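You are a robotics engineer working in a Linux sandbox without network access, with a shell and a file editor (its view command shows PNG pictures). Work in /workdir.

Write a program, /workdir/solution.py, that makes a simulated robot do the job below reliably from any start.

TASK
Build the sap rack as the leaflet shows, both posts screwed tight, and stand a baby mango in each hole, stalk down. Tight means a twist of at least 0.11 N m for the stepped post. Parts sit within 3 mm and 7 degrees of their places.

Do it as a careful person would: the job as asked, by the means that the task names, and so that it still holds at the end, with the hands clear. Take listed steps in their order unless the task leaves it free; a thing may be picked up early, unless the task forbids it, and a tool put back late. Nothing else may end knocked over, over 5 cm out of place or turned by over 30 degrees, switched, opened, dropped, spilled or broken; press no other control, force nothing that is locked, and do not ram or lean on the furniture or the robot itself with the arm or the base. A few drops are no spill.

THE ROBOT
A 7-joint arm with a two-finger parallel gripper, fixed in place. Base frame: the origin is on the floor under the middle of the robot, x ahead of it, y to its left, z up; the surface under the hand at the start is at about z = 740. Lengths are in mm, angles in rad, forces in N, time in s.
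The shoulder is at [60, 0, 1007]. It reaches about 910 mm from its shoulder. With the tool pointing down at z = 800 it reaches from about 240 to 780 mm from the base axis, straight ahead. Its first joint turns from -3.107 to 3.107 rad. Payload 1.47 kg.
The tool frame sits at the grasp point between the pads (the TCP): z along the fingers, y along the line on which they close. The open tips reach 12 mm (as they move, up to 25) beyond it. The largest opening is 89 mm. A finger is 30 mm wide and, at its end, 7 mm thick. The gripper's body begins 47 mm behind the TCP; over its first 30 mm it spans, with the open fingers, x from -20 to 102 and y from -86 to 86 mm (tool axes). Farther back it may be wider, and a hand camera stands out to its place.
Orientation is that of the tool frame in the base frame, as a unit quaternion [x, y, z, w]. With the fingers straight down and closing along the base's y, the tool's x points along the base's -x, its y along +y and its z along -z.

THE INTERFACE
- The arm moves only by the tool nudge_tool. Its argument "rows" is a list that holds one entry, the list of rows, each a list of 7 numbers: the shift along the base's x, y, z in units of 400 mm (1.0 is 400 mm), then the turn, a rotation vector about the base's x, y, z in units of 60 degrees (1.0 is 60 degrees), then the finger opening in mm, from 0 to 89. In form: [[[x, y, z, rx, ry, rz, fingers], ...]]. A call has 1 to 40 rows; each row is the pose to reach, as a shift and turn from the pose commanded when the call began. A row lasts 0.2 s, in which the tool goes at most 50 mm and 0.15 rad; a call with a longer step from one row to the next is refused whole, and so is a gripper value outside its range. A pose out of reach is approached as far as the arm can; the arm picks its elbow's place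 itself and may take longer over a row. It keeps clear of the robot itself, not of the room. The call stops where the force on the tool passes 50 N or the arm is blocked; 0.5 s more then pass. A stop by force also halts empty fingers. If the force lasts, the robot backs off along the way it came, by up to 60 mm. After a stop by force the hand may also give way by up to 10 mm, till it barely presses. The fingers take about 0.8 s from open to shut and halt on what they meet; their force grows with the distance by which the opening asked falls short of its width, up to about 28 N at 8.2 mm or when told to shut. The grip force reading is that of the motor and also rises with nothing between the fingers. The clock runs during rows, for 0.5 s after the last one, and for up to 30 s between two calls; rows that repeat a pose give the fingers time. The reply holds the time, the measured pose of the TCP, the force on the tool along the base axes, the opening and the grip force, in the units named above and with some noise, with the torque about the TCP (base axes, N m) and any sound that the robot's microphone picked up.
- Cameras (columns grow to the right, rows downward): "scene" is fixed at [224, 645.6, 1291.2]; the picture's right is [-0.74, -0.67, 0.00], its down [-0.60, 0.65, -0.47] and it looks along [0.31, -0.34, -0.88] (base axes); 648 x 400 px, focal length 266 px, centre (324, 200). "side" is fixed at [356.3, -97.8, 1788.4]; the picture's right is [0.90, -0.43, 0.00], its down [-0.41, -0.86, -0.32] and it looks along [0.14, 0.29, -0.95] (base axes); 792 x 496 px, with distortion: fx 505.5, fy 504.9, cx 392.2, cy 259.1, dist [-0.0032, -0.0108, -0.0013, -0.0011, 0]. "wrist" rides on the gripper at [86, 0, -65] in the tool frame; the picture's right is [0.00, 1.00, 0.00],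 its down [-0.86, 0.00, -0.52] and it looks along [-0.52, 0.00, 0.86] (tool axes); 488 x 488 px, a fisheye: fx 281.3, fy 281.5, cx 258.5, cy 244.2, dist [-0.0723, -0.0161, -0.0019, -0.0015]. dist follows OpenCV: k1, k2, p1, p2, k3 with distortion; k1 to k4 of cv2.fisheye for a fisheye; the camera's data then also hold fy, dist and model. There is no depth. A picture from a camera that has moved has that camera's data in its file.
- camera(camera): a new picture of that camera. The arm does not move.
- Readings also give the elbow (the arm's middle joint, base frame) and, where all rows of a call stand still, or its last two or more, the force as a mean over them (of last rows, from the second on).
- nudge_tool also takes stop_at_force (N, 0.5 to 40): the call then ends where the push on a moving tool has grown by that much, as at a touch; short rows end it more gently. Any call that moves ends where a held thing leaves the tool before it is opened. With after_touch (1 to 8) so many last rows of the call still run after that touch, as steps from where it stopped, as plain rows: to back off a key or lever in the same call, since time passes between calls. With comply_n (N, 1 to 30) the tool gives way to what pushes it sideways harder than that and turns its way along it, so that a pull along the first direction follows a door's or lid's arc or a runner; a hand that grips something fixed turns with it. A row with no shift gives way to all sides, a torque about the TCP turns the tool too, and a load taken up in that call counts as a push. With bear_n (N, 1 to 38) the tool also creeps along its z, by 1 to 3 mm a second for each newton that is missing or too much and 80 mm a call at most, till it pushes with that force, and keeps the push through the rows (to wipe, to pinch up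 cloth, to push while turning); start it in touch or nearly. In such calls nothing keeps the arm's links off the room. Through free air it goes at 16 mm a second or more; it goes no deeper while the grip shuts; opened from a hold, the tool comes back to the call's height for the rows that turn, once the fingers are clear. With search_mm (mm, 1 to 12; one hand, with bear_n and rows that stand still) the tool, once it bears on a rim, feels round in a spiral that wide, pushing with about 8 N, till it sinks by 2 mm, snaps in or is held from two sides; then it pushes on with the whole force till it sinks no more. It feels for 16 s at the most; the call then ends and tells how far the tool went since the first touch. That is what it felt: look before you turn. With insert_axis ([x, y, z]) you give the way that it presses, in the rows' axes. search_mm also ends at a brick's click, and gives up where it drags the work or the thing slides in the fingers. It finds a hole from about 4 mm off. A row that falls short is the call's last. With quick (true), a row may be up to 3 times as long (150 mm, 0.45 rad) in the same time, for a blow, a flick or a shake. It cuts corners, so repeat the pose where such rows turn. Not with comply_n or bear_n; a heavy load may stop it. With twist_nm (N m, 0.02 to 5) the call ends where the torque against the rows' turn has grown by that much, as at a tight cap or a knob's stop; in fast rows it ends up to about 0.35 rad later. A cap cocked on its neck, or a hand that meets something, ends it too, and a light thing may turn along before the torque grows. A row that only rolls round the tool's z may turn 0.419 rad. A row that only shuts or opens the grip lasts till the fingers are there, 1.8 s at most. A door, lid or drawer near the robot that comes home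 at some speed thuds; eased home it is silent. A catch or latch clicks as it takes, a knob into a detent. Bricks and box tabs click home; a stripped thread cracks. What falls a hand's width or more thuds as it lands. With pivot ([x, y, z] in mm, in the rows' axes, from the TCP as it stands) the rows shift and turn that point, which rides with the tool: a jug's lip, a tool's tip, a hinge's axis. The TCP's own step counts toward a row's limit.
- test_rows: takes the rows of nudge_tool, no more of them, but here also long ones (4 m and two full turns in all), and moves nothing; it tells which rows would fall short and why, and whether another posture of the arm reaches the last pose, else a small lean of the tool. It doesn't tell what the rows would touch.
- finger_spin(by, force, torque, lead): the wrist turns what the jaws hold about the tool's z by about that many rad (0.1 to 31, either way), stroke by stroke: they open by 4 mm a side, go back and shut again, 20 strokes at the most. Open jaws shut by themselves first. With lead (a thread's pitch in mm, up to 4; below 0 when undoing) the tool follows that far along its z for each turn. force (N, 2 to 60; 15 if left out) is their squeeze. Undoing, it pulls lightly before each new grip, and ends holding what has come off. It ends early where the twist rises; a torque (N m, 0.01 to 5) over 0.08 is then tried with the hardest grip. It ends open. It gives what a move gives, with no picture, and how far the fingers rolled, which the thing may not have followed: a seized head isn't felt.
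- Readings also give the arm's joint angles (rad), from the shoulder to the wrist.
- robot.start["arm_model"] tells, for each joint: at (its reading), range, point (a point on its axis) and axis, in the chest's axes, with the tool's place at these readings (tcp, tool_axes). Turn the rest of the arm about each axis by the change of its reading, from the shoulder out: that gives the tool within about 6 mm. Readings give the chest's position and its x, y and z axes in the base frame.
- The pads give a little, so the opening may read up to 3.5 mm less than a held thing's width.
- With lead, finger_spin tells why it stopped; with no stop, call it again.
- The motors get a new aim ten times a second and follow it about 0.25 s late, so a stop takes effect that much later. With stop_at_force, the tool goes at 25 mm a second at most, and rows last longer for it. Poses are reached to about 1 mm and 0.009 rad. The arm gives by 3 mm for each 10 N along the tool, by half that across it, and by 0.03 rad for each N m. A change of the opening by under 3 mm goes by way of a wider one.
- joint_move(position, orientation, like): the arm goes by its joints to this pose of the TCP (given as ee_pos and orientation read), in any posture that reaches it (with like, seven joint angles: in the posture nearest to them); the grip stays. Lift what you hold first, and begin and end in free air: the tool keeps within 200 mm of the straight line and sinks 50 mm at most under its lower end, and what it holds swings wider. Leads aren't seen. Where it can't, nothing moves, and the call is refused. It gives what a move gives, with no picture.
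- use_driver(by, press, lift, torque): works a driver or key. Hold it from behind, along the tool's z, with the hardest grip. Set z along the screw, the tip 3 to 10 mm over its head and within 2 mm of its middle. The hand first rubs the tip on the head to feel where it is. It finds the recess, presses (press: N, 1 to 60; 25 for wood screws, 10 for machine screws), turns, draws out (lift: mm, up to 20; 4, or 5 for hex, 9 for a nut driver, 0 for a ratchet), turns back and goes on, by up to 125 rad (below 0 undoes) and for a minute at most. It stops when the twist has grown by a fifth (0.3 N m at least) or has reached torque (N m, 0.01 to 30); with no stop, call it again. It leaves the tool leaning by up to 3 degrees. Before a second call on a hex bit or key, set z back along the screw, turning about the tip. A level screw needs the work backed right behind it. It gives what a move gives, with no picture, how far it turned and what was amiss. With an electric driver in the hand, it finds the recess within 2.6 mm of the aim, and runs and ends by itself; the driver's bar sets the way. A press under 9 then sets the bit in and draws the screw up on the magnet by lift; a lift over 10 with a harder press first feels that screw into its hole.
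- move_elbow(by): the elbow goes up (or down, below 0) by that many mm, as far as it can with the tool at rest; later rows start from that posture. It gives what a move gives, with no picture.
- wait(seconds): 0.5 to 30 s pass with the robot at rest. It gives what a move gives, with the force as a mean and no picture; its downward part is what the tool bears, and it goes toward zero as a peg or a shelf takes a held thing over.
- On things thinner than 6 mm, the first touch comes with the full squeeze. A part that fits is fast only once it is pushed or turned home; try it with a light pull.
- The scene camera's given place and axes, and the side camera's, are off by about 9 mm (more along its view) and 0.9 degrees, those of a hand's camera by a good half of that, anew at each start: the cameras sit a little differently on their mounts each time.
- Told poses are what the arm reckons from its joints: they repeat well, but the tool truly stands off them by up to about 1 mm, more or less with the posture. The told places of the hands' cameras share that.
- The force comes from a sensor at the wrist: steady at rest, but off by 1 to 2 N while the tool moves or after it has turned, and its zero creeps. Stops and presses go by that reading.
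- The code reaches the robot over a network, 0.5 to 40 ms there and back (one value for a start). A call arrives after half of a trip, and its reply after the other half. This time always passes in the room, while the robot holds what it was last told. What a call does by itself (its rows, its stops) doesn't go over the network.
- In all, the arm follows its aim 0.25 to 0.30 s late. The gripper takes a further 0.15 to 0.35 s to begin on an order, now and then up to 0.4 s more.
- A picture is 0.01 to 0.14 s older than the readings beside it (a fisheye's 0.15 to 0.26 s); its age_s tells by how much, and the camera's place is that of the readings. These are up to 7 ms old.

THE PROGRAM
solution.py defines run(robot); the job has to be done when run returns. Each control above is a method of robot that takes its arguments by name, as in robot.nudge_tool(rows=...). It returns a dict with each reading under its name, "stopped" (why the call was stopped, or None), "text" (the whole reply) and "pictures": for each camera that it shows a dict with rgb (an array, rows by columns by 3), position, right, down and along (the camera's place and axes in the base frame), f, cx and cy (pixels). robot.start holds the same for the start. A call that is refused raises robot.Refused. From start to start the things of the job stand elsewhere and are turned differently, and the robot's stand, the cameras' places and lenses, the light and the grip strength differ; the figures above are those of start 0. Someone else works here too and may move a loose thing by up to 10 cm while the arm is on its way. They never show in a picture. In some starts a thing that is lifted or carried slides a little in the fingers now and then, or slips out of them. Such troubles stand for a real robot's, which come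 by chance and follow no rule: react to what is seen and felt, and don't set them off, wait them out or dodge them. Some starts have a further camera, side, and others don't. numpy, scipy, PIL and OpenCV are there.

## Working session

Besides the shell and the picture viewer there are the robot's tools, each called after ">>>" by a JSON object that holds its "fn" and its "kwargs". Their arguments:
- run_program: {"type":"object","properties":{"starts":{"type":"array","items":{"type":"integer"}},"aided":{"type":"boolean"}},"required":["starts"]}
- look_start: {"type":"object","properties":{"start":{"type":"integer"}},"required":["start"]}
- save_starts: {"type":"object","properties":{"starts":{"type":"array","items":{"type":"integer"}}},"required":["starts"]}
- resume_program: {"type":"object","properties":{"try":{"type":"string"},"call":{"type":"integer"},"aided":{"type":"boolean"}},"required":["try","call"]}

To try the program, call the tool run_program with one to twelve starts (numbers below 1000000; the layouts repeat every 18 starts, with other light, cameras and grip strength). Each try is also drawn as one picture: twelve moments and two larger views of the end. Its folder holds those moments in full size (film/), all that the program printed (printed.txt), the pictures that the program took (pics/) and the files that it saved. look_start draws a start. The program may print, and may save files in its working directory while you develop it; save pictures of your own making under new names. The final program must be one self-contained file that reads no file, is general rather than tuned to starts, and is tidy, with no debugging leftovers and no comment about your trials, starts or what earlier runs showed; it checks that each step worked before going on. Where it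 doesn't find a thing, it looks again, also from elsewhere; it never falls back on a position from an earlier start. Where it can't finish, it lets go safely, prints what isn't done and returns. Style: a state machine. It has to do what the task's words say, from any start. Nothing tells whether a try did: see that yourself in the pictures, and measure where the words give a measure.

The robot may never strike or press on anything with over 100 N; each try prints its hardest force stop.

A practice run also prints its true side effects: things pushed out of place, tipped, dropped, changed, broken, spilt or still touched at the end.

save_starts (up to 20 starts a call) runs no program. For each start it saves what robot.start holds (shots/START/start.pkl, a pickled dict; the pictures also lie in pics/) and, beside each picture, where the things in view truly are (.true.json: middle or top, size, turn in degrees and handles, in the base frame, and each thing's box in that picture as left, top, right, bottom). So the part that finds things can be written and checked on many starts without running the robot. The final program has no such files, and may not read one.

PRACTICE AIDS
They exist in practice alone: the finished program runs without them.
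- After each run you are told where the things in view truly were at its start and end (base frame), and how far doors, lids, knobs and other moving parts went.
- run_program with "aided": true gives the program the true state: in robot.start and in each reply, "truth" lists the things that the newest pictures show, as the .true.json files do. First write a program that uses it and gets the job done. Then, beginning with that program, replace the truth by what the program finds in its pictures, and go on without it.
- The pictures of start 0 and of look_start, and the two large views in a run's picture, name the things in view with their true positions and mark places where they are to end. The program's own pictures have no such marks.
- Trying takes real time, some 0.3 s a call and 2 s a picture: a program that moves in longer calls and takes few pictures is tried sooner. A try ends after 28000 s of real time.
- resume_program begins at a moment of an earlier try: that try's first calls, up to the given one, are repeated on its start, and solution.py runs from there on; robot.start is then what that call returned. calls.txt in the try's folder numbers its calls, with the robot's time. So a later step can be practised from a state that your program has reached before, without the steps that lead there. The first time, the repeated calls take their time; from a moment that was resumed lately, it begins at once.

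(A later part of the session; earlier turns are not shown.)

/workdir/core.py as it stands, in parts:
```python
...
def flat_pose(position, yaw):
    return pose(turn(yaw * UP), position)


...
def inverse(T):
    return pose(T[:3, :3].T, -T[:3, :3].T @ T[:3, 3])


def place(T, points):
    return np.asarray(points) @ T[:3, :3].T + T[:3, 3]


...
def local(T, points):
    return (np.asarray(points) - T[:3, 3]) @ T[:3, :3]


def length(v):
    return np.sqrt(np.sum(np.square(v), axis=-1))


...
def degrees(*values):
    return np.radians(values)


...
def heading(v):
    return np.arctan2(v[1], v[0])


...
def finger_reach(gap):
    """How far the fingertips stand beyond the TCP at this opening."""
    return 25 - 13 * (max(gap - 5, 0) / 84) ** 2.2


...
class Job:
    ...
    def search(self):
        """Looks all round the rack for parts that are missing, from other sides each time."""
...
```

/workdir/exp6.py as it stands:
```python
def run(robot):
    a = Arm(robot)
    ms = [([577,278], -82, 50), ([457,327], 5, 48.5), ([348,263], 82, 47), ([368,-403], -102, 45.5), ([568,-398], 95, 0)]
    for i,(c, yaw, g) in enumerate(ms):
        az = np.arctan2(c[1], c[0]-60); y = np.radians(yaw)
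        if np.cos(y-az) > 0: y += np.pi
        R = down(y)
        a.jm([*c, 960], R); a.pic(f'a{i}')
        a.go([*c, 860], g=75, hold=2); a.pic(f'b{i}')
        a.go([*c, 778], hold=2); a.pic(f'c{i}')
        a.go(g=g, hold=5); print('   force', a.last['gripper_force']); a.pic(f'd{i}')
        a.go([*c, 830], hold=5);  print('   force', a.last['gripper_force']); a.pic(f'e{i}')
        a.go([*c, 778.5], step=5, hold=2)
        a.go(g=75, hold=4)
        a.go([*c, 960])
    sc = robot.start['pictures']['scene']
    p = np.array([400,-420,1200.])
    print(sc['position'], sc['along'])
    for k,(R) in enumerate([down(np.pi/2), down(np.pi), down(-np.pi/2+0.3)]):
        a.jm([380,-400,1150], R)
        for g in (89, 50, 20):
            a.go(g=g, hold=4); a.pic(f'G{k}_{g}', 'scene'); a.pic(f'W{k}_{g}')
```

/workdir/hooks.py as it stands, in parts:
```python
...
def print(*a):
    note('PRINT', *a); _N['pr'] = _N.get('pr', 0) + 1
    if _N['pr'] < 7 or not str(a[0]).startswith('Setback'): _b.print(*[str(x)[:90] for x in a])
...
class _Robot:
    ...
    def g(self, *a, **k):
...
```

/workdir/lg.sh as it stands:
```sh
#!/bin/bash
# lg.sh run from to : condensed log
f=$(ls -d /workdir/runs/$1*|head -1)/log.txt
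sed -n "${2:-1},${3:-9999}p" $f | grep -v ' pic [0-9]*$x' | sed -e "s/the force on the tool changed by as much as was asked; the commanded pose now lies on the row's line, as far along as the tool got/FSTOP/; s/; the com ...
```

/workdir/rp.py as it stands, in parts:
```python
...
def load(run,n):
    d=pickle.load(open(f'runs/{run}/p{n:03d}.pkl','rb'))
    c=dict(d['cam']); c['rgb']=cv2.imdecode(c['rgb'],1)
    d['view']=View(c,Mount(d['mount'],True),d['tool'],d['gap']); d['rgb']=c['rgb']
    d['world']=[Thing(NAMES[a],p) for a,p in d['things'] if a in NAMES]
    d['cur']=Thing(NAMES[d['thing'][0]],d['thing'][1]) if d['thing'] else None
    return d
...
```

```bash
cd /workdir && W=150 ./lg.sh 020_start6 572 735 | grep -v 'joint_\| pic \|==' | awk 'NR<75'
```

```text
 #481 nudge_ t900 [573.9 279.7 954.5] F[-0.1 0.8 0.2] g88.8/0.0 
 >locate mango [880.5 283.2 763.4] y53.8 e-5.9 lk0.82 | err [-0.5 0.2 -1.6] true y54 t14
 plan cost 38.3 slant 35 roll -0 cam True pull [-79.1 -76.5 11. ]
 #493 nudge_ t920 [740.3 361.8 869.2] F[ 1.7 -1.7 -1.6] g84.0/0.0 
 #499 nudge_ t929 [862.9 260.4 820.6] F[-0.2 0.1 0.2] g84.0/0.1 sf5 
 #502 nudge_ t934 [862.3 260.9 774. ] F[-0.2 -0.1 -0.1] g84.0/0.1 sf5 
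 #503 nudge_ t936 [862.4 260.9 774.2] F[-0.1 -0.1 -0. ] g80.7/0.0 
 #504 nudge_ t937 [862.4 260.9 774.2] F[-0.1 -0.1 0. ] g78.0/0.1 
 #505 nudge_ t939 [862.4 260.9 774.1] F[-0.1 -0.1 0.1] g74.7/0.0 
 #506 nudge_ t940 [862.4 260.9 774.2] F[-0.1 -0.1 0. ] g72.0/0.0 
 #507 nudge_ t941 [862.3 260.9 774.1] F[-0.1 -0.1 0. ] g68.7/0.2 
 #508 nudge_ t943 [862.3 261. 774.1] F[-0.1 -0.1 0.1] g66.0/0.0 
 #509 nudge_ t944 [862.3 261. 774.1] F[-0.1 -0.2 0.1] g62.7/0.1 
 #510 nudge_ t945 [862.3 261. 774.1] F[-0.2 -0.3 0.1] g60.0/0.0 
 #511 nudge_ t947 [862.4 260.9 774.2] F[-0.2 -0.3 0.1] g54.0/0.0 
 #512 nudge_ t949 [862.3 261. 774.1] F[-0.2 -0.4 0.1] g84.0/0.0 
 >grasp mango [880.4 283.4 763.9] y54.0 e-4.1 lk0.98 | err [-0.6 0.4 -1.1] true y54 t14
PRINT Setback: the fingers missed the baby mango.
 #513 nudge_ t951 [863.6 259.4 858.4] F[0.1 0. 0.2] g84.0/0.2 
 #514 nudge_ t957 [863.6 259.5 858.5] F[0. 0.1 0.2] g88.8/0.0 
 >locate mango [400.9 761.4 762.2] y-13.2 e-0.6 lk0.87 | err [-0.1 -0.6 -1.8] true y-13 t16
 plan cost 39.4 slant 48 roll -0 cam True pull [ -44.9 -100.4 11. ]
 #526 nudge_ t976 [370.3 709. 873.6] F[-1. -0.5 1.4] g84.0/0.1 
 #530 nudge_ t981 [392.4 754.5 816.3] F[0.2 0. 0.1] g84.0/0.0 sf5 
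 #533 nudge_ t986 [391.7 754.6 771.1] F[-0.2 0.1 0.3] g84.0/0.1 sf5 
 #534 nudge_ t988 [391.7 754.6 770.9] F[-0.1 0.1 0.2] g80.7/0.0 
 #535 nudge_ t989 [391.7 754.5 770.9] F[-0.2 0.1 0.1] g78.0/0.1 
 #536 nudge_ t990 [391.6 754.6 771. ] F[-0.3 0.1 0.1] g74.7/0.0 
 #537 nudge_ t992 [391.7 754.2 771. ] F[-0.3 0. 0.3] g80.7/2.4 
 #538 nudge_ t993 [391.6 754.3 771. ] F[-0.1 0.3 0.3] g68.1/0.6 
 #539 nudge_ t995 [391.6 754.3 771.1] F[ 0. 0.1 -0. ] g84.0/0.1 
 >grasp mango [400.8 761.5 762.4] y-13.2 e-0.6 lk0.98 | err [-4.2 1.5 -1.6] true y-8 t16
PRINT Setback: the fingers missed the baby mango.
 #540 nudge_ t997 [392.9 754. 854.6] F[-0.1 0.3 0. ] g84.0/0.1 
 #541 nudge_ t1002 [392.9 753.9 854.6] F[-0.1 0.1 -0. ] g88.8/0.1 
 >locate mango [403.7 761.3 761.5] y-7.7 e1.4 lk0.85 | err [-1.3 1.3 -2.5] true y-8 t16
 plan cost 39.5 slant 48 roll 1 cam True pull [ -45.3 -100.3 11. ]
 #548 nudge_ t1014 [400.5 546.7 936.3] F[0.3 2.2 0.3] g83.7/0.0 
 #552 nudge_ t1020 [395.5 752.5 815.7] F[0.2 0.3 0. ] g83.7/0.1 sf5 
 #555 nudge_ t1025 [395.9 752.4 768.3] F[ 0.2 0. -0.2] g83.7/0.0 sf5 
 #556 nudge_ t1026 [395.9 752.3 768.1] F[ 0.1 0.1 -0.2] g80.7/0.1 
 #557 nudge_ t1028 [395.9 752.4 768.1] F[ 0.1 0.1 -0.2] g77.7/0.1 
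 #558 nudge_ t1029 [395.8 752.5 768.2] F[-0. 0.2 -0.1] g74.7/0.3 
 #559 nudge_ t1030 [395.8 752.3 768.3] F[-0. 0.1 0. ] g72.3/0.4 
 #560 nudge_ t1033 [396. 752.1 768. ] F[-0. -0.1 0. ] g68.4/0.1 
 #561 nudge_ t1034 [395.8 752.2 768.4] F[-0.1 -0.1 0.3] g65.7/1.2 
 #562 nudge_ t1035 [395.7 752.1 768.7] F[-0.3 -0.5 0.5] g61.2/0.5 
 #563 nudge_ t1036 [396. 752.2 768.3] F[-0.3 -0.1 0.1] g59.1/0.9 
 #564 nudge_ t1038 [395.8 751.4 766.1] F[-0.3 -0.1 0.4] g55.2/2.0 stopped in row 3: the held thing left the tool 
 #565 nudge_ t1040 [395.8 751.4 766.1] F[-0.1 -0.1 -0.2] g84.0/0.0 
 >grasp mango [403.9 760.5 762.2] y-7.6 e1.3 lk0.98 | err [-13.1 -2.5 -1.8] true y11 t16
PRINT Setback: the fingers missed the baby mango.
 #566 nudge_ t1043 [395.5 754.5 853.9] F[-0.1 -0.1 -0.3] g84.0/0.1 
 #567 nudge_ t1049 [395.4 754.6 853.9] F[-0. -0.1 -0.1] g88.8/0.1 
 >locate mango [880.5 283.2 764. ] y53.4 e-5.5 lk0.87 | err [-0.5 0.2 -1. ] true y54 t14
 plan cost 39.1 slant 35 roll 0 cam True pull [-79.1 -76.5 11. ]
 #578 nudge_ t1066 [823.4 184.5 813. ] F[ 0.3 0.8 -0. ] g84.0/0.1 
 #582 nudge_ t1071 [863.1 260.5 818.7] F[-0.3 0. 0.3] g84.0/0.0 sf5 
 #585 nudge_ t1076 [863.6 258.8 772. ] F[0.2 0.2 0. ] g84.0/0.0 sf5 
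 #586 nudge_ t1077 [863.6 258.8 771.9] F[ 0.1 0.1 -0. ] g80.7/0.1 
 #587 nudge_ t1078 [863.6 258.8 771.9] F[-0. 0.1 -0.1] g78.0/0.1 
 #588 nudge_ t1080 [863.6 258.8 771.9] F[-0.1 0. -0. ] g74.7/0.1 
 #589 nudge_ t1081 [863.6 258.8 771.9] F[-0.1 0.1 -0. ] g72.0/0.1 
 #590 nudge_ t1083 [863.6 258.8 771.9] F[-0.1 0.1 -0. ] g68.7/0.1 
 #591 nudge_ t1084 [863.6 258.8 771.9] F[-0.2 0.1 -0. ] g66.0/0.0 
 #592 nudge_ t1086 [863.6 258.8 771.9] F[-0.2 0.1 -0. ] g62.7/0.1 
 #593 nudge_ t1087 [863.6 258.8 771.9] F[-0.2 0.1 0. ] g60.0/0.1 
 #594 nudge_ t1089 [863.6 258.8 771.9] F[-0.2 0.1 0.2] g54.0/0.0 
 #595 nudge_ t1091 [863.6 258.8 771.9] F[-0.1 -0.1 0.2] g84.0/0.1 
 >grasp mango [880.3 283.3 764.8] y54.0 e-4.6 lk0.98 | err [-0.7 1.3 -0.2] true y54 t16
PRINT Setback: the fingers missed the baby mango.
 #596 nudge_ t1093 [863.1 260. 855.7] F[-0.2 -0.4 0.3] g84.0/0.1 
 #597 nudge_ t1098 [863.1 260.1 856.6] F[-0.2 0. 0.3] g88.8/0.0 
 >locate mango [880.6 282.7 764.9] y53.7 e-6.1 lk0.86 | err [-0.4 0.7 -0.1] true y54 t16
```

```bash
cd /workdir && cat > t23.py <<'E'
import re,glob,sys
for f in sorted(glob.glob('runs/'+sys.argv[1]+'*/log.txt')):
    print(f); L=open(f).read().split('\n'); seq=None
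    for i,l in enumerate(L):
        if l.startswith('== grasp'): seq=[]; n=0
        elif seq is not None and l.startswith('   >grasp'):
            if 'mango' in l and len(seq)<9: print('  ',' '.join(seq))
            seq=None
        elif seq is not None and 'nudge' in l:
            if "'stop_at_force': 5}" in l: n+=1
            elif n==2 and 'stop_at' not in l:
                m=re.search(r't(\d+) .* g([\d.]+)/([\d.]+)',l); seq.append(f'{m[2]}/{m[3]}'+('!' if 'left' in l else ''))
E
python3 t23.py 019; python3 t23.py 020; sed -n 305,312p runs/020_start6/calls.txt | cut -c1-400
```

```text
runs/019_start1/log.txt
   56.7/0.1 54.0/0.0 52.5/1.9 50.4/8.7 50.4/8.5
   52.1/0.0 48.7/0.0 46.0/0.1 43.7/1.7 41.6/8.9
   
   56.5/0.0 53.5/0.4 52.1/2.4 50.4/9.1 50.4/8.6
   52.1/0.1 48.7/0.0 46.0/0.8 44.3/4.5 43.3/9.2
   52.1/0.1 48.7/0.1 46.4/1.0 44.7/4.8 44.1/8.4
   56.5/0.0 54.0/0.6 52.1/2.5 50.4/8.6 50.4/9.3
   52.1/0.0 48.7/0.0 46.0/0.0 44.3/2.5 42.8/8.6
   52.1/0.1 48.7/0.0 45.6/0.6 44.3/2.9 42.8/9.7
   51.7/0.1 48.7/0.1 46.8/2.1 44.7/8.5
   51.7/0.0 48.3/0.0 46.4/0.3 44.3/4.2 43.3/8.7
   56.7/0.1 54.0/0.1 52.5/2.9 50.4/9.2 50.4/8.4
   52.1/0.0 48.7/0.1 46.0/0.4 44.3/4.6 43.7/9.1
   56.7/0.0 54.0/0.2 52.5/1.7 50.4/8.2 50.4/8.0
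   56.7/0.1 54.0/0.1 52.5/2.3 50.4/9.3 50.4/8.6
   52.1/0.1 48.7/0.1 46.0/0.1 44.1/2.6 42.8/8.9
   52.1/0.1 48.7/0.0 46.4/0.8 44.3/4.6 43.7/8.6
   52.1/0.0 48.7/0.1 46.0/0.1 44.1/3.0 42.4/8.6
   52.1/0.0 48.7/0.1 46.4/1.4 45.1/5.2 44.1/11.1
   51.7/0.1 48.7/0.1 46.0/0.7 44.3/5.3 44.1/7.6
   51.7/0.1 48.7/0.0 46.4/1.8 44.3/9.1
runs/019_start2/log.txt
   56.7/0.3 53.9/0.3 53.3/4.0! 50.5/8.9 50.5/9.5
   52.1/0.0 48.7/0.0 45.9/0.2 43.7/0.6! 41.9/9.3 42.5/9.4
   56.7/0.0 53.9/0.1 51.5/4.3 50.5/9.9 50.5/10.0
   52.1/0.0 48.7/0.1 45.9/0.4 44.0/4.9 42.8/10.8
   51.5/0.0 48.4/0.0 45.6/0.1 43.7/3.1 41.9/10.7
   51.5/0.0 48.7/0.0 45.9/1.2 44.0/5.2 43.1/11.3
   56.7/0.1 53.6/0.1 52.1/3.3 49.9/11.0 49.9/10.7
   51.5/0.0 48.7/0.1 45.6/0.0 42.8/0.8 41.2/5.9 40.3/11.1
   56.7/0.0 53.9/0.1 52.1/3.5 49.9/10.8 49.9/11.0
   51.5/0.0 48.7/0.1 45.9/0.3 44.0/4.6 43.1/10.6
   56.7/0.0 53.6/0.1 51.5/4.4 50.5/8.1 50.5/8.2
   56.7/0.0 53.9/0.7 52.1/3.9 50.5/9.1 50.5/8.8
   52.1/0.0 48.7/0.1 45.9/0.6 40.3/19.6 42.8/0.9!
runs/020_start10/log.txt
   56.8/0.1 54.0/0.1 52.0/2.9 50.5/8.6 50.5/8.5
   52.0/0.1 48.8/0.2 46.0/0.2 44.5/3.8 43.2/9.8
   56.8/0.0 53.5/0.2 52.0/2.8 50.5/8.8 50.5/8.9
   52.0/0.0 48.8/0.0 46.0/0.1 43.2/1.1 41.5/6.3 41.2/9.4
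   56.8/0.2 54.0/0.4 52.0/2.5 50.0/10.8 50.0/10.7
   56.8/0.0 54.0/0.4 52.0/2.7 50.0/10.4 50.0/10.2
   56.8/0.0 54.0/0.3 52.0/3.2 50.5/8.9 50.5/8.8
   52.0/0.0 48.8/0.1 46.0/0.6 44.5/3.5 43.2/9.4
runs/020_start3/log.txt
   56.8/0.0 54.1/0.5 52.4/2.8 50.4/7.5 50.4/8.4
   52.0/0.0 48.8/0.1 46.0/0.0 43.2/1.5 41.6/7.9
   56.8/0.1 54.1/0.6 52.4/3.0 50.4/9.8 50.4/9.4
   52.0/0.1 48.8/0.0 46.0/0.0 43.7/1.4 42.1/5.6 40.7/10.1
   51.5/0.0 48.3/0.1 46.0/1.1 44.9/4.2 43.9/9.7
   52.0/0.1 48.8/0.0 46.0/0.1 43.7/1.8 41.6/9.6
   56.4/0.0 53.6/0.2 52.0/2.9 50.4/7.9 50.4/8.5
   52.0/0.1 48.8/0.0 46.0/0.1 43.7/2.6 42.3/8.2
   56.8/0.1 54.1/0.3 52.4/3.1 50.4/9.8 50.4/9.3
   52.0/0.0 48.8/0.1 46.0/0.2 43.9/2.8 42.8/8.4
   56.8/0.1 54.7/1.6 52.9/7.0 52.9/6.8
   56.8/0.1 54.1/0.4 52.0/3.2 50.4/8.3 50.4/8.2
   52.0/0.1 48.8/0.0 46.0/0.1 41.6/16.6 43.7/2.2! 60.5/0.0
   52.0/0.0 48.8/0.1 46.0/0.1 43.2/0.5 40.7/4.5 40.5/7.7
runs/020_start4/log.txt
runs/020_start6/log.txt
   56.7/0.1 54.0/0.3 51.6/8.9 51.3/5.1 51.3/4.4
   51.9/0.1 48.9/0.1 43.2/19.9 48.3/0.4! 59.7/0.1
   51.6/0.0 48.3/0.0 45.9/2.2 43.5/7.1
   56.7/0.0 54.3/0.0 48.3/19.1 51.3/1.9! 74.4/0.0
   56.7/0.1 54.0/0.1 46.8/14.8 51.6/0.2! 73.5/0.1
   56.4/0.1 53.7/0.1 51.6/1.0! 49.2/8.3 48.9/9.6 48.9/9.0
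   51.9/0.1 48.9/0.1 45.9/0.1 43.2/0.9 41.1/5.1 39.9/12.9
   56.7/0.1 53.7/0.1 50.7/0.2 48.3/4.1 47.1/8.7 47.1/9.3
   51.6/0.0 48.3/0.0 45.6/0.0 42.9/0.0 40.5/4.8 39.3/10.6
   80.7/0.0 78.0/0.1 74.7/0.0 80.7/2.4 68.1/0.6 84.0/0.1
305 610.0 s nudge_tool
306 611.7 s nudge_tool
307 612.9 s nudge_tool
308 613.8 s nudge_tool
309 615.8 s nudge_tool
310 618.1 s nudge_tool
311 621.6 s nudge_tool
312 623.4 s joint_move
```

```bash
cd /workdir && cat > exp30.py <<'E'

def run(robot):
    import time
    def go(o, rows=1, dz=0.0):
        r = robot.nudge_tool(rows=[[[0, 0, dz / 400, 0, 0, 0, o]] * rows]); return r
    def s(r, t0): return f"{r['time']-t0:.1f}s {r['finger_gap']}/{r['gripper_force']}" + ('!' if r['stopped'] else '')
    print(robot.start['ee_pos'], robot.start['finger_gap'])
    r = robot.test_rows(rows=[[[0, 0, 0, 0, 0, 0, 60]]]); print(list(r))
    f = open('log.txt', 'w')
    for kind, steps in [('A', (47.2,))] * 10 + [('C', (50.6,))] * 10 + [('B', (54.2, 50.8))] * 10:
        r = go(64, 2); out = []
        for o in steps:
            t0 = r['time']; r = go(o, 1, 0.2 if o < 52 else 0); out.append(s(r, t0))
        for _ in range(2):
            r = robot.wait(seconds=0.5); out.append(s(r, t0))
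        r = go(64, 2, -0.2)
        print(kind, ' | '.join(out), file=f, flush=True)
E
cat core.py exp30.py > solution.py
```

```text
(no output)
```

>>> {"fn": "resume_program", "kwargs": {"try": "runs/020_start6", "call": 304}}

```text
start 6: the program ran to its end; ended at 798 s after 161 calls; force stops 0; side effects: none; picture: runs/021_start6/film.png
truly, at the start (base frame, mm): rest rail middle [428.0, 272.0, 765.0], turned -45.0 degrees; guide rail middle [601.0, 446.0, 765.0], turned -45.0 degrees; baby mango middle [401.0, 762.0, 764.0], turned -13.0 degrees; baby mango middle [233.0, 625.0, 771.0], turned 50.0 degrees; baby mango middle [201.0, 502.0, 771.0], turned 127.0 degrees; baby mango middle [881.0, 282.0, 765.0], turned 54.0 degrees; baby mango middle [686.0, 46.0, 771.0], turned -57.0 degrees; stepped post middle [130.0, 573.0, 799.0], turned -163.0 degrees; stepped post middle [593.0, 35.0, 799.0], turned -45.0 degrees; drip tray middle [509.0, 354.0, 756.0], turned -45.0 degrees; sap rack board middle [509.0, 354.0, 749.0], turned -45.0 degrees
truly, at the end (base frame, mm): rest rail middle [510.0, 353.0, 783.0], turned -45.0 degrees; guide rail middle [509.0, 353.0, 841.0], turned -45.0 degrees; baby mango middle [401.0, 762.0, 764.0], turned -13.0 degrees; baby mango middle [233.0, 625.0, 771.0], turned 50.0 degrees; baby mango middle [397.0, 456.0, 820.0], turned 18.0 degrees; baby mango middle [881.0, 283.0, 765.0], turned 54.0 degrees; baby mango middle [685.0, 45.0, 771.0], turned -58.0 degrees; stepped post middle [362.0, 500.0, 803.0], turned -178.0 degrees; stepped post middle [656.0, 206.0, 803.0], turned -26.0 degrees; drip tray middle [509.0, 353.0, 756.0], turned -45.0 degrees; sap rack board middle [509.0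, 354.0, 749.0], turned -45.0 degrees
[680.4, 53.8, 778.0] 73.5
['stopped', 'text', 'every row is in reach', 'pictures']
```

```bash
cd /workdir && cat runs/021_start6/log.txt; sed -n 250,258p runs/021_start6/calls.txt
```

```text
A 1.3s 50.1/12.6 | 2.3s 50.1/12.4 | 3.3s 50.1/13.0
A 2.0s 50.1/12.4 | 3.0s 50.1/12.3 | 4.0s 50.1/12.3
A 1.6s 49.5/12.6 | 2.6s 49.5/13.5 | 3.6s 49.5/13.1
A 1.5s 50.1/12.5 | 2.5s 49.5/12.7 | 3.6s 49.5/13.1
A 2.0s 50.1/11.8 | 3.1s 50.1/11.5 | 4.1s 50.1/12.1
A 2.3s 50.1/12.9 | 3.3s 50.1/12.5 | 4.3s 50.1/13.0
A 2.0s 50.1/11.8 | 3.0s 50.1/11.8 | 4.0s 50.1/11.6
A 1.3s 50.1/12.7 | 2.3s 50.1/12.4 | 3.3s 50.1/12.2
A 2.1s 49.5/12.1 | 3.1s 49.5/11.8 | 4.1s 49.5/12.2
A 1.4s 49.5/12.7 | 2.4s 49.5/11.9 | 3.4s 49.5/12.2
C 1.4s 51.6/3.7 | 2.4s 51.6/3.8 | 3.4s 51.6/3.1
C 2.1s 54.3/2.4! | 3.1s 51.3/3.3 | 4.1s 51.3/1.5
C 1.6s 50.4/3.2 | 2.6s 50.4/3.7 | 3.6s 50.4/3.6
C 1.1s 51.3/2.6 | 2.1s 51.3/2.0 | 3.2s 51.3/1.4
C 1.1s 51.3/2.5 | 2.1s 51.3/1.4 | 3.1s 51.3/2.3
C 1.4s 50.4/3.6 | 2.4s 50.4/3.3 | 3.4s 50.4/3.6
C 1.4s 51.3/2.0 | 2.4s 51.3/1.4 | 3.4s 51.3/2.3
C 1.1s 51.3/2.2 | 2.1s 51.3/2.1 | 3.2s 51.3/2.4
C 1.4s 50.4/3.1 | 2.4s 50.4/2.6 | 3.4s 50.4/3.6
C 1.2s 51.3/1.3 | 2.2s 51.3/2.1 | 3.2s 51.3/1.9
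B 1.4s 54.0/0.0 | 1.4s 48.0/18.9 | 2.4s 51.6/2.1 | 3.4s 51.3/0.4
B 1.2s 54.3/0.0 | 2.2s 51.3/1.2 | 3.2s 51.3/1.1 | 4.2s 51.3/1.5
B 1.2s 54.0/0.1 | 1.3s 47.7/17.1 | 2.4s 51.3/1.4 | 3.4s 51.3/0.6
B 1.1s 54.0/0.1 | 1.3s 51.3/0.3 | 2.3s 51.3/0.5 | 3.3s 51.3/0.5
B 1.2s 54.3/0.1 | 1.3s 51.6/0.9 | 2.3s 51.3/0.1 | 3.3s 51.3/0.3
B 1.2s 54.3/0.1 | 1.4s 59.1/2.4 | 2.4s 50.7/1.7 | 3.4s 50.7/1.0
B 1.2s 54.0/0.1 | 1.3s 52.8/1.9 | 2.3s 50.7/1.2 | 3.3s 50.7/1.1
B 1.1s 54.0/0.0 | 1.5s 56.4/1.6 | 2.5s 50.7/0.8 | 3.5s 50.7/1.2
B 1.1s 54.0/0.1 | 1.3s 64.5/1.4 | 2.3s 50.7/1.4 | 3.3s 50.7/1.5
B 1.2s 54.0/0.0 | 1.3s 63.9/1.7 | 2.3s 50.7/1.4 | 3.3s 50.7/1.1
250 528.1 s camera
251 532.2 s nudge_tool
252 533.7 s nudge_tool
253 534.9 s nudge_tool
254 536.7 s nudge_tool
255 537.4 s nudge_tool
256 538.9 s nudge_tool
257 541.3 s nudge_tool
258 542.6 s nudge_tool
```

```bash
cd /workdir && cat > exp30.py <<'E'

def run(robot):
    import time
    def go(o, rows=1, dz=0.0):
        r = robot.nudge_tool(rows=[[[0, 0, dz / 400, 0, 0, 0, float(o)]] * rows]); return r
    def s(r, t0): return f"{r['time']-t0:.1f}s {r['finger_gap']}/{r['gripper_force']}" + ('!' if r['stopped'] else '')
    f = open('log.txt', 'w')
    for up, o in [(12, o) for o in np.linspace(49.6, 52, 30)] + [(6, o) for o in np.linspace(49.6, 52, 30)]:
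        r = go(o + up, 2); out = []
        t0 = r['time']; r = go(o, 1); out.append(s(r, t0))
        r = robot.wait(seconds=0.5); out.append(s(r, t0))
        print(up, round(o, 1), ' | '.join(out), file=f, flush=True)
E
cat core.py exp30.py > solution.py
```

```text
(no output)
```

>>> {"fn": "resume_program", "kwargs": {"try": "runs/020_start6", "call": 304}}

```text
start 6: the program ran to its end; ended at 838 s after 180 calls; force stops 0; side effects: none; picture: runs/022_start6/film.png
truly, at the start (base frame, mm): rest rail middle [428.0, 272.0, 765.0], turned -45.0 degrees; guide rail middle [601.0, 446.0, 765.0], turned -45.0 degrees; baby mango middle [401.0, 762.0, 764.0], turned -13.0 degrees; baby mango middle [233.0, 625.0, 771.0], turned 50.0 degrees; baby mango middle [201.0, 502.0, 771.0], turned 127.0 degrees; baby mango middle [881.0, 282.0, 765.0], turned 54.0 degrees; baby mango middle [686.0, 46.0, 771.0], turned -57.0 degrees; stepped post middle [130.0, 573.0, 799.0], turned -163.0 degrees; stepped post middle [593.0, 35.0, 799.0], turned -45.0 degrees; drip tray middle [509.0, 354.0, 756.0], turned -45.0 degrees; sap rack board middle [509.0, 354.0, 749.0], turned -45.0 degrees
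truly, at the end (base frame, mm): rest rail middle [510.0, 353.0, 783.0], turned -45.0 degrees; guide rail middle [509.0, 353.0, 841.0], turned -45.0 degrees; baby mango middle [401.0, 762.0, 764.0], turned -13.0 degrees; baby mango middle [233.0, 625.0, 771.0], turned 50.0 degrees; baby mango middle [397.0, 456.0, 820.0], turned 18.0 degrees; baby mango middle [881.0, 283.0, 765.0], turned 54.0 degrees; baby mango middle [686.0, 45.0, 771.0], turned -57.0 degrees; stepped post middle [362.0, 500.0, 803.0], turned -178.0 degrees; stepped post middle [656.0, 206.0, 803.0], turned -26.0 degrees; drip tray middle [509.0, 353.0, 756.0], turned -45.0 degrees; sap rack board middle [509.0, 354.0, 749.0], turned -45.0 degrees
```

```bash
cd /workdir && pr -2 -t -w 110 runs/022_start6/log.txt
```

```text
12 49.6 1.8s 50.7/6.7 | 2.9s 50.7/6.1		       6 49.6 1.6s 50.4/2.0 | 2.6s 50.1/2.3
12 49.7 2.0s 48.9/21.5 | 3.0s 53.1/0.1		       6 49.7 2.1s 50.4/1.6! | 3.1s 50.4/0.9
12 49.8 1.1s 49.5/3.5 | 2.1s 49.5/3.7		       6 49.8 2.6s 49.2/4.8 | 3.6s 49.2/4.7
12 49.8 1.5s 50.4/2.3 | 2.5s 50.4/2.1		       6 49.8 2.5s 50.4/0.6! | 3.5s 50.4/0.5
12 49.9 1.3s 49.5/3.5 | 2.3s 49.5/3.5		       6 49.9 1.8s 50.4/1.7 | 2.8s 50.4/1.3
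12 50.0 1.1s 50.4/2.2 | 2.2s 50.4/2.1		       6 50.0 1.7s 50.4/1.0 | 2.7s 50.4/1.1
12 50.1 2.0s 50.4/2.3! | 3.1s 50.4/1.6		       6 50.1 1.7s 50.7/0.1 | 2.7s 50.7/0.9
12 50.2 2.3s 50.4/2.2! | 3.3s 50.4/1.6		       6 50.2 1.6s 50.7/1.2 | 2.7s 50.7/0.2
12 50.3 2.1s 52.5/0.1! | 3.1s 50.4/1.3		       6 50.3 1.7s 50.7/0.4 | 2.7s 50.7/0.6
12 50.3 1.1s 50.7/1.1 | 2.2s 50.7/0.2		       6 50.3 1.6s 50.7/2.6 | 2.7s 50.4/1.2
12 50.4 1.3s 51.3/0.4 | 2.4s 51.3/0.3		       6 50.4 2.1s 50.7/1.9 | 3.1s 50.4/0.9
12 50.5 1.2s 50.4/1.6 | 2.2s 50.4/1.5		       6 50.5 1.7s 50.7/0.7 | 2.8s 50.7/0.7
12 50.6 1.2s 50.7/1.0 | 2.2s 50.7/0.5		       6 50.6 2.0s 50.4/0.7 | 3.0s 50.4/0.5
12 50.7 1.2s 51.3/0.5 | 2.2s 51.3/0.6		       6 50.7 1.5s 60.0/2.1 | 2.5s 51.3/0.3
12 50.8 1.2s 51.3/0.8 | 2.2s 51.3/0.3		       6 50.8 1.0s 51.3/0.0 | 2.0s 51.3/0.1
12 50.8 1.1s 51.3/0.5 | 2.1s 51.3/0.2		       6 50.8 1.2s 51.3/0.0 | 2.2s 51.3/0.1
12 50.9 1.1s 51.3/0.6 | 2.1s 51.3/0.5		       6 50.9 1.2s 51.3/0.1 | 2.2s 51.3/0.1
12 51.0 1.1s 51.3/0.1 | 2.1s 51.3/0.1		       6 51.0 1.6s 51.3/0.1 | 2.7s 51.3/0.2
12 51.1 1.1s 51.3/0.2 | 2.2s 51.3/0.0		       6 51.1 1.7s 51.3/0.1 | 2.7s 51.3/0.0
12 51.2 1.2s 51.3/0.1 | 2.2s 51.3/0.1		       6 51.2 1.1s 51.3/0.2 | 2.1s 51.3/0.0
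12 51.3 1.4s 51.6/0.0 | 2.4s 51.6/0.1		       6 51.3 0.9s 51.3/0.1 | 1.9s 51.3/0.3
12 51.3 1.2s 51.6/0.1 | 2.2s 51.6/0.0		       6 51.3 1.5s 51.3/0.1 | 2.5s 51.3/0.0
12 51.4 1.2s 51.6/0.1 | 2.2s 51.6/0.0		       6 51.4 1.2s 51.3/0.1 | 2.2s 51.3/0.0
12 51.5 1.1s 51.6/0.0 | 2.1s 51.6/0.1		       6 51.5 1.6s 51.3/0.0 | 2.7s 51.3/0.1
12 51.6 1.1s 51.6/0.0 | 2.1s 51.6/0.0		       6 51.6 1.2s 51.9/0.1 | 2.2s 51.9/0.1
12 51.7 1.1s 51.6/0.0 | 2.2s 51.6/0.0		       6 51.7 1.7s 51.9/0.1 | 2.7s 51.9/0.0
12 51.8 1.4s 51.6/0.1 | 2.4s 51.6/0.1		       6 51.8 1.1s 51.9/0.0 | 2.1s 51.9/0.1
12 51.8 1.4s 51.6/0.0 | 2.4s 51.6/0.0		       6 51.8 1.1s 51.9/0.1 | 2.1s 51.9/0.1
12 51.9 1.4s 51.6/0.0 | 2.4s 51.6/0.0		       6 51.9 1.7s 52.5/0.0 | 2.7s 52.5/0.1
12 52.0 1.2s 51.6/0.1 | 2.2s 51.6/0.1		       6 52.0 1.5s 52.8/0.0 | 2.6s 51.9/0.0
```

```bash
cd /workdir && cat > t24.py <<'E'
import re,glob,sys,pickle
from core import *
np.set_printoptions(precision=1, suppress=True, linewidth=200)
def taxis(t):
    y,p=np.radians(t['yaw']),np.radians(t['tilt']); return t
for pre in sys.argv[1:]:
  for f in sorted(glob.glob('runs/'+pre+'*/log.txt')):
    L=open(f).read().split('\n'); run=f[:-8]; pic=0
    for i,l in enumerate(L):
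        m=re.search(r'pic (\d+)$',l)
        if m: pic=int(m[1])
        if l.startswith('   goal'): goal=np.array(re.findall(r'[-\d.]+',l[l.index('['):l.index(']')]),float)
        if l.startswith('== stand '):
            d=pickle.load(open(f'{run}/p{pic:03d}.pkl','rb')); e=pickle.load(open(f'{run}/p{pic+1:03d}.pkl','rb'))
            est=d['tool']@inverse(d['hold'])
            T=lambda d,at:min([t for t in d['truth'] if t['name']=='baby mango'],key=lambda t:length(np.array(t['centre'])-at))
            t0=T(d,est[:3,3]); t1=T(e,goal*[1,1,0]+[0,0,820])
            tray=[t for t in e['truth'] if t['name']=='drip tray'][0]; F=flat_pose(tray['centre'],np.radians(tray['yaw']))
            p=local(F,t1['centre']); seat=place(F,[76*np.round(p[0]/76),0,p[2]])
            H=flat_pose([0,0,0],heading(d['tool'][:3,2]))   # x: away from the hand
            X=inverse(d['hold'])
            print(run[5:],pic,'pitch %.0f roll %.0f'%(np.degrees(np.arccos(-d['tool'][2,2])),np.degrees(np.arcsin(d['tool'][2,1]))),'bend %4.0f'%np.degrees(heading(local(H,est[:3,0]))),'rise %.1f'%(local(H,est[:3,3]-place(d['tool'],[0,0,finger_reach(50)-8.5]))[0]),
               'fall %.0f'%(goal[2]-820),'true-est',local(H,t0['centre']-est[:3,3]),'goal-seat',local(H,goal-seat)[:2],'t',t0['tilt'],'-> end',local(H,t1['centre']-seat)[:2],t1['tilt'])
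E
python3 t24.py 017 019 020
```

```text
017_start1 49 pitch 69 roll 2 bend   93 rise -1.7 fall 33 true-est [-2.4  0.2  7.1] goal-seat [ 0.3 -2.5] t 93 -> end [-6.7 -1.1] 102
017_start1 60 pitch 36 roll -4 bend   99 rise -2.5 fall 37 true-est [-0.4  0.9  5.7] goal-seat [ 0.1 -1.9] t 76 -> end [ 7.4 -1. ] 77
017_start1 69 pitch 58 roll -4 bend   93 rise 2.3 fall 32 true-est [-4.3  0.5  2.8] goal-seat [-24.4  70.2] t 81 -> end [-7.3  1.7] 77
017_start2 57 pitch 69 roll 1 bend   93 rise -2.0 fall 33 true-est [-2.4  0.3  6.9] goal-seat [ 0.2 -0.8] t 93 -> end [-6.7 -0.8] 103
017_start2 73 pitch 42 roll -4 bend   93 rise 2.8 fall 32 true-est [-3.8  1.5  7.2] goal-seat [-0.  -1.4] t 72 -> end [-3.5 -0.2] 70
017_start2 75 pitch 36 roll -5 bend   95 rise 0.7 fall 30 true-est [-2.2  1.   9.3] goal-seat [ 1.  -2.3] t 66 -> end [-0.6 -0.4] 66
017_start2 77 pitch 36 roll -4 bend   95 rise -1.4 fall 29 true-est [-0.5  2.4  9.8] goal-seat [-13.3 -76.1] t 66 -> end [-6.6 -1. ] 103
017_start2 83 pitch 57 roll -3 bend   90 rise 1.6 fall 34 true-est [-5.6  0.9  2.6] goal-seat [-0.4 -1.7] t 81 -> end [ 2.5 -4.3] 87
019_start1 48 pitch 66 roll 2 bend   92 rise -3.3 fall 34 true-est [-0.7  0.5 -0.6] goal-seat [-0.2 -1.4] t 90 -> end [-7. -1.] 104
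019_start1 61 pitch 51 roll -2 bend   94 rise -1.0 fall 35 true-est [-1.   0.4 -1. ] goal-seat [-0.2 -1.4] t 90 -> end [3.5 0.6] 85
019_start1 79 pitch 66 roll 2 bend   93 rise -3.1 fall 36 true-est [-1.8  0.6 -0.3] goal-seat [-0.7 -1. ] t 90 -> end [-7.2  0.1] 103
019_start1 103 pitch 67 roll -2 bend   85 rise -3.3 fall 35 true-est [-1.   0.3 -0.9] goal-seat [-0.6 -1.4] t 89 -> end [-6.5 -1.2] 104
019_start1 121 pitch 49 roll -2 bend   91 rise -1.5 fall 36 true-est [-0.6  0.1 -1.2] goal-seat [ 0.3 -1.2] t 88 -> end [ 1.6 -0.3] 86
019_start2 73 pitch 66 roll 3 bend   92 rise -2.4 fall 35 true-est [-1.3  0.9 -0.2] goal-seat [-0.5 -1.1] t 91 -> end [-3.9  0.6] 97
019_start2 85 pitch 66 roll -2 bend   91 rise -3.2 fall 35 true-est [-0.5  1.1  0.4] goal-seat [-0.8 -0.9] t 89 -> end [-4.3  0.6] 97
019_start2 105 pitch 66 roll 2 bend   92 rise -3.0 fall 34 true-est [-0.6  0.2 -0.7] goal-seat [-0.4 -0.9] t 90 -> end [-7.1 -0.3] 103
019_start2 117 pitch 65 roll -2 bend   92 rise -2.9 fall 35 true-est [-0.7  0.8 -0.6] goal-seat [-0.8 -1.5] t 90 -> end [-7.2 -3. ] 101
019_start2 135 pitch 58 roll -2 bend   95 rise -0.7 fall 35 true-est [-0.7 -0.1 -0. ] goal-seat [-0.5 -1.5] t 90 -> end [ 0.2 -0.6] 90
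020_start10 48 pitch 74 roll -3 bend   96 rise -1.8 fall 34 true-est [-1.7 -0.2 -0.7] goal-seat [ 2.1 -0.9] t 90 -> end [-7.1 -0. ] 104
020_start10 60 pitch 66 roll 3 bend   89 rise -2.7 fall 34 true-est [-0.9 -0.5 -0.6] goal-seat [ 0.7 -0.9] t 90 -> end [-5.9  0.3] 102
020_start10 72 pitch 65 roll -2 bend   86 rise -3.2 fall 35 true-est [1.2 1.2 0. ] goal-seat [ 0.7 -1. ] t 86 -> end [ 0.2 -0.3] 90
020_start10 87 pitch 74 roll -2 bend   91 rise -1.8 fall 40 true-est [-1.1  0.2 -0.3] goal-seat [ 1.1 -0.7] t 90 -> end [-6.  -0.7] 101
020_start3 49 pitch 68 roll -2 bend   92 rise -6.9 fall 34 true-est [3.1 0.  0.7] goal-seat [ 0.2 -1.6] t 92 -> end [-7.3 -0.1] 102
020_start3 61 pitch 74 roll -3 bend   90 rise -2.2 fall 35 true-est [-0.3  1.5 -1.2] goal-seat [ 1.8 -1.1] t 90 -> end [-5.3  0.7] 102
020_start3 81 pitch 66 roll 2 bend   94 rise -3.1 fall 35 true-est [-1.2  0.2  0.1] goal-seat [ 1.2 -1. ] t 91 -> end [-6.9 -1.5] 104
020_start3 93 pitch 65 roll -2 bend   84 rise -3.3 fall 36 true-est [ 0.3  1.2 -1.8] goal-seat [ 0.5 -1.3] t 89 -> end [-7.1 -0.3] 101
020_start3 111 pitch 66 roll -2 bend   91 rise -3.6 fall 36 true-est [ 0.2  0.4 -0.8] goal-seat [ 0.8 -1.4] t 89 -> end [-7.  -0.2] 103
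020_start6 48 pitch 65 roll 2 bend   88 rise -2.5 fall 34 true-est [-1.8 -0.6  0.8] goal-seat [ 0.8 -0.8] t 90 -> end [-4.3 -2. ] 97
020_start6 73 pitch 67 roll -1 bend  104 rise -6.0 fall 32 true-est [-0.3 -0.9  1.8] goal-seat [ 1.9 -0.8] t 91 -> end [-6.   0.6] 102
020_start6 85 pitch 75 roll -2 bend  109 rise -3.0 fall 40 true-est [-2.6  0.1 -0.5] goal-seat [ 1.4 -0.2] t 91 -> end [-6.4 -0.1] 104
```

```bash
cd /workdir && ls exp*.py; for d in runs/00[5-9]_start5 runs/01[1-3]_start5; do echo "--- $d"; ls $d | tr '\n' ' '; echo; grep -i -m12 'grip\|gap\|broken' $d/printed.txt | cut -c1-170; done 2>/dev/null | head -90
```

```text
exp1.py
exp10.py
exp11.py
exp12.py
exp2.py
exp3.py
exp30.py
exp4.py
exp5.py
exp6.py
exp7.py
exp8.py
exp9.py
--- runs/005_start5
calls.txt film film.png log.txt p5.pkl p6.pkl p7.pkl p80.pkl p81.pkl p9.pkl pics printed.txt r0.pkl r1.pkl r2.pkl r3.pkl r4.pkl r5.pkl r6.pkl r7.pkl solution.py 
--- runs/006_start5
calls.txt film film.png g0.pkl g1.pkl g2.pkl g3.pkl g4.pkl g5.pkl g6.pkl g7.pkl g9.pkl log.txt m0.pkl pics printed.txt r9.pkl solution.py 
--- runs/007_start5
calls.txt film film.png log.txt m01.pkl m02.pkl m03.pkl m04.pkl m05.pkl m06.pkl m07.pkl m08.pkl m09.pkl m0a.pkl m11.pkl m12.pkl m13.pkl m14.pkl m15.pkl m16.pkl m17.pkl m18.pkl m19.pkl m1a.pkl pics printed.txt s07.pkl s08.pkl s17.pkl s18.pkl solution.py 
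--- runs/011_start5
calls.txt film film.png log.txt m02.pkl m03.pkl m04.pkl m05.pkl m06.pkl m07.pkl m08.pkl m09.pkl m0a.pkl m12.pkl m13.pkl m14.pkl m15.pkl m16.pkl m17.pkl m18.pkl m19.pkl m1a.pkl m22.pkl m23.pkl m24.pkl m25.pkl m26.pkl m27.pkl m28.pkl m29.pkl m2a.pkl pics printed.txt solution.py 
--- runs/012_start5
calls.txt film film.png log.txt pics printed.txt solution.py t00.pkl t01.pkl t02.pkl t03.pkl t04.pkl t05.pkl t06.pkl t10.pkl t11.pkl t12.pkl t13.pkl t14.pkl t15.pkl t16.pkl 
--- runs/013_start5
calls.txt film film.png log.txt m08.pkl m09.pkl m18.pkl m19.pkl m28.pkl m29.pkl pics printed.txt solution.py 
```

```bash
cd /workdir && for d in runs/006_start5 runs/007_start5 runs/011_start5 runs/012_start5 runs/013_start5; do echo "--- $d"; head -c 300 $d/log.txt | head -2 | cut -c1-200; python3 - $d <<'E'
import re,sys
L=open(sys.argv[1]+'/log.txt').read()
v=re.findall(r'gap ([\d.]+) (?:gf|grip|f|G)\w* ([\d.]+)',L) or re.findall(r'g ?([\d.]+)[/ ]+([\d.]+)',L)
out=[];last=None
for g,f in v:
    if float(f)>9 and 38<float(g)<56 and (last is None or abs(float(f)-last)>1.5): out.append(f'{g}/{f}')
    last=float(f)
print(' '.join(out))
E
done; grep -n "grip\|fingers" exp6.py exp7.py | head -20
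```

```text
--- runs/006_start5
go 231.4 [460.4, 90.6, 791.6] [0.707, -0.707, -0.001, -0.001] F [-0.19, -0.16, 0.09] T [0.0, -0.02, 0.01] g 80.3  
go 232.9 [460.0, 89.6, 901.9] [-0.707, 0.708, 0.001, 0.001] F [-0.57, -0.07, 0.47] T [-0.01, -0.03, 0.02] g 80.3  

--- runs/007_start5
go 257.5 [540.2, -247.9, 1020.3] [1.0, -0.001, 0.002, 0.0] F [-0.1, 0.0, -0.1] T [0.05, 0.0, -0.05] g 88.8  
want [-0.164 -0.323  0.     2.464 -0.951  1.253  2.055]

--- runs/011_start5
go 257.3 [539.3, -247.7, 1018.9] [1.0, -0.001, 0.001, 0.0] F [0.2, 0.0, -0.7] T [0.04, 0.03, -0.04] g 88.8  
want [-0.214 -0.358  0.     2.438 -0.867  1.22   1.948]

--- runs/012_start5
go 362.2 [403.9, 89.7, 1006.0] [0.0, 0.907, 0.0, 0.422] F [0.0, -0.1, -0.2] T [0.02, -0.01, 0.02] g 58.4  
hole [451.  88.   0.]

--- runs/013_start5
go 257.3 [539.3, -247.7, 1018.9] [1.0, -0.001, 0.001, 0.0] F [0.2, 0.0, -0.7] T [0.04, 0.03, -0.04] g 88.8  
want [-0.26  -0.355  0.     2.446 -0.883  1.183  1.93 ]

exp6.py:11:        a.go(g=g, hold=5); print('   force', a.last['gripper_force']); a.pic(f'd{i}')
exp6.py:12:        a.go([*c, 830], hold=5);  print('   force', a.last['gripper_force']); a.pic(f'e{i}')
exp7.py:14:        a.go(g=g, hold=5); print('   force', a.last['gripper_force']); a.pic(f'd{i}')
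exp7.py:15:        a.go([*c, 830], hold=5);  print('   force', a.last['gripper_force']); a.pic(f'e{i}')
```

```bash
cd /workdir && for d in runs/006_start5 runs/007_start5 runs/011_start5 runs/012_start5; do echo "--- $d"; grep -i 'force\|grip' $d/printed.txt $d/log.txt | cut -c1-140 | head -14; done; sed -n 1,16p exp7.py; grep -n "def pinch\|def soft" -A12 exp9.py exp10.py lib*.py 2>/dev/null | head -30
```

```text
--- runs/006_start5
runs/006_start5/log.txt:go 248.5 [460.2, 89.5, 848.7] [0.707, -0.707, -0.001, -0.001] F [0.1, 0.0, -0.4] T [0.17, 0.02, 0.01] g 78.0 stopped
runs/006_start5/log.txt:wait {'seconds': 0.5} time: 249.6 | ee_pos: [459.3, 89.7, 848.9] | orientation: [0.707, -0.707, -0.001, -0.001] | co
--- runs/007_start5
runs/007_start5/log.txt:go 280.3 [459.5, -58.2, 853.9] [-0.001, 0.924, -0.001, 0.383] F [-0.6, -0.3, -1.2] T [0.01, 0.06, 0.03] g 41.6 stopp
runs/007_start5/log.txt:wait {'seconds': 0.5} time: 281.4 | ee_pos: [459.5, -58.2, 853.9] | orientation: [-0.002, 0.924, -0.001, 0.383] | co
runs/007_start5/log.txt:go 314.4 [459.7, 16.3, 867.5] [0.001, 0.924, 0.0, 0.382] F [-0.2, 0.2, -1.6] T [-0.02, -0.02, -0.02] g 38.7 stopped 
runs/007_start5/log.txt:wait {'seconds': 0.5} time: 315.5 | ee_pos: [459.7, 16.1, 867.2] | orientation: [0.002, 0.924, 0.0, 0.382] | contact
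--- runs/011_start5
runs/011_start5/log.txt:    M [367.0, -253.0, 771.0] -102.0 6 grip 7.0 47.68571428571429
runs/011_start5/log.txt:    M [367.0, -253.0, 821.0] -102.0 6 grip 7.7 47.68571428571429
runs/011_start5/log.txt:    M [367.0, -253.0, 1001.0] -102.0 6 grip 7.2 47.68571428571429
runs/011_start5/log.txt:    M [460.0, -62.0, 979.0] 171.0 90 grip 7.3 47.68571428571429
runs/011_start5/log.txt:    M [460.0, -62.0, 910.0] 150.0 90 grip 7.0 47.68571428571429
runs/011_start5/log.txt:go 283.3 [450.5, -62.0, 861.8] [-0.002, 0.906, 0.0, 0.424] F [1.1, 0.3, -2.6] T [-0.15, 0.02, 0.02] g 49.7 stopped i
runs/011_start5/log.txt:    M [460.0, -62.0, 838.0] 150.0 90 grip 4.6 47.68571428571429
runs/011_start5/log.txt:wait {'seconds': 0.5} time: 284.4 | ee_pos: [450.5, -62.0, 861.4] | orientation: [-0.002, 0.906, 0.001, 0.423] | con
runs/011_start5/log.txt:    M [460.0, -62.0, 840.0] -125.0 90 grip 0.1 57.7
runs/011_start5/log.txt:    M [448.0, -68.0, 826.0] 133.0 88 grip 0.1 57.7
runs/011_start5/log.txt:    M [457.0, 476.0, 771.0] 5.0 6 grip 7.2 47.471428571428575
runs/011_start5/log.txt:    M [450.0, 477.0, 798.0] -1.0 60 grip 2.0 47.471428571428575
runs/011_start5/log.txt:    M [404.0, 485.0, 772.0] -14.0 16 grip 0.0 47.471428571428575
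runs/011_start5/log.txt:    M [448.0, -68.0, 826.0] 135.0 88 grip 0.1 47.471428571428575
--- runs/012_start5
runs/012_start5/log.txt:    M [453.0, 89.0, 821.0] -133.0 84 grip 0.0 62
runs/012_start5/log.txt:    M [453.0, 89.0, 821.0] -133.0 84 grip 0.1 62
runs/012_start5/log.txt:    M [453.0, 89.0, 821.0] -133.0 84 grip 0.0 62
runs/012_start5/log.txt:    M [454.0, 88.0, 820.0] -158.0 83 grip 5.6 43.75714285714286
runs/012_start5/log.txt:    M [455.0, 87.0, 825.0] -158.0 83 grip 6.2 43.75714285714286
runs/012_start5/log.txt:    M [453.0, 86.0, 825.0] -158.0 83 grip 6.4 43.75714285714286
runs/012_start5/log.txt:    M [453.0, 87.0, 820.0] -159.0 83 grip 6.2 43.75714285714286
runs/012_start5/log.txt:    M [454.0, 88.0, 821.0] -148.0 83 grip 0.1 60
runs/012_start5/log.txt:    M [454.0, 88.0, 821.0] -148.0 83 grip 0.0 60
runs/012_start5/log.txt:    M [454.0, 88.0, 821.0] -148.0 83 grip 0.1 60
runs/012_start5/log.txt:    M [454.0, 87.0, 820.0] -165.0 82 grip 5.5 44.00714285714286
runs/012_start5/log.txt:    M [455.0, 86.0, 826.0] -165.0 82 grip 6.2 44.00714285714286
runs/012_start5/log.txt:    M [455.0, 87.0, 820.0] -165.0 83 grip 5.1 44.00714285714286
runs/012_start5/log.txt:    M [456.0, 88.0, 821.0] -156.0 81 grip 0.1 60
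def frame(z, x):
    z = np.array(z, float); x = np.array(x, float); return np.column_stack([x, np.cross(z, x), z])
def run(robot):
    a = Arm(robot)
    ms = [([317,710], -37, 38), ([198,661], 50, 41), ([166,538], 127, 43), ([651,81], -57, 35)]
    for i,(c, yaw, g) in enumerate(ms[1:]):
        az = np.arctan2(c[1], c[0]-60); y = np.radians(yaw)
        if np.cos(y-az) > 0: y += np.pi
        if i == 1: y = np.radians(127)
        R = down(y)
        a.jm([*c, 900], R); a.pic(f'a{i}')
        a.go([*c, 860], g=75, hold=2); a.pic(f'b{i}')
        a.go([*c, 778], hold=2); a.pic(f'c{i}')
        a.go(g=g, hold=5); print('   force', a.last['gripper_force']); a.pic(f'd{i}')
        a.go([*c, 830], hold=5);  print('   force', a.last['gripper_force']); a.pic(f'e{i}')
        a.go([*c, 778.5], step=5, hold=2)
```

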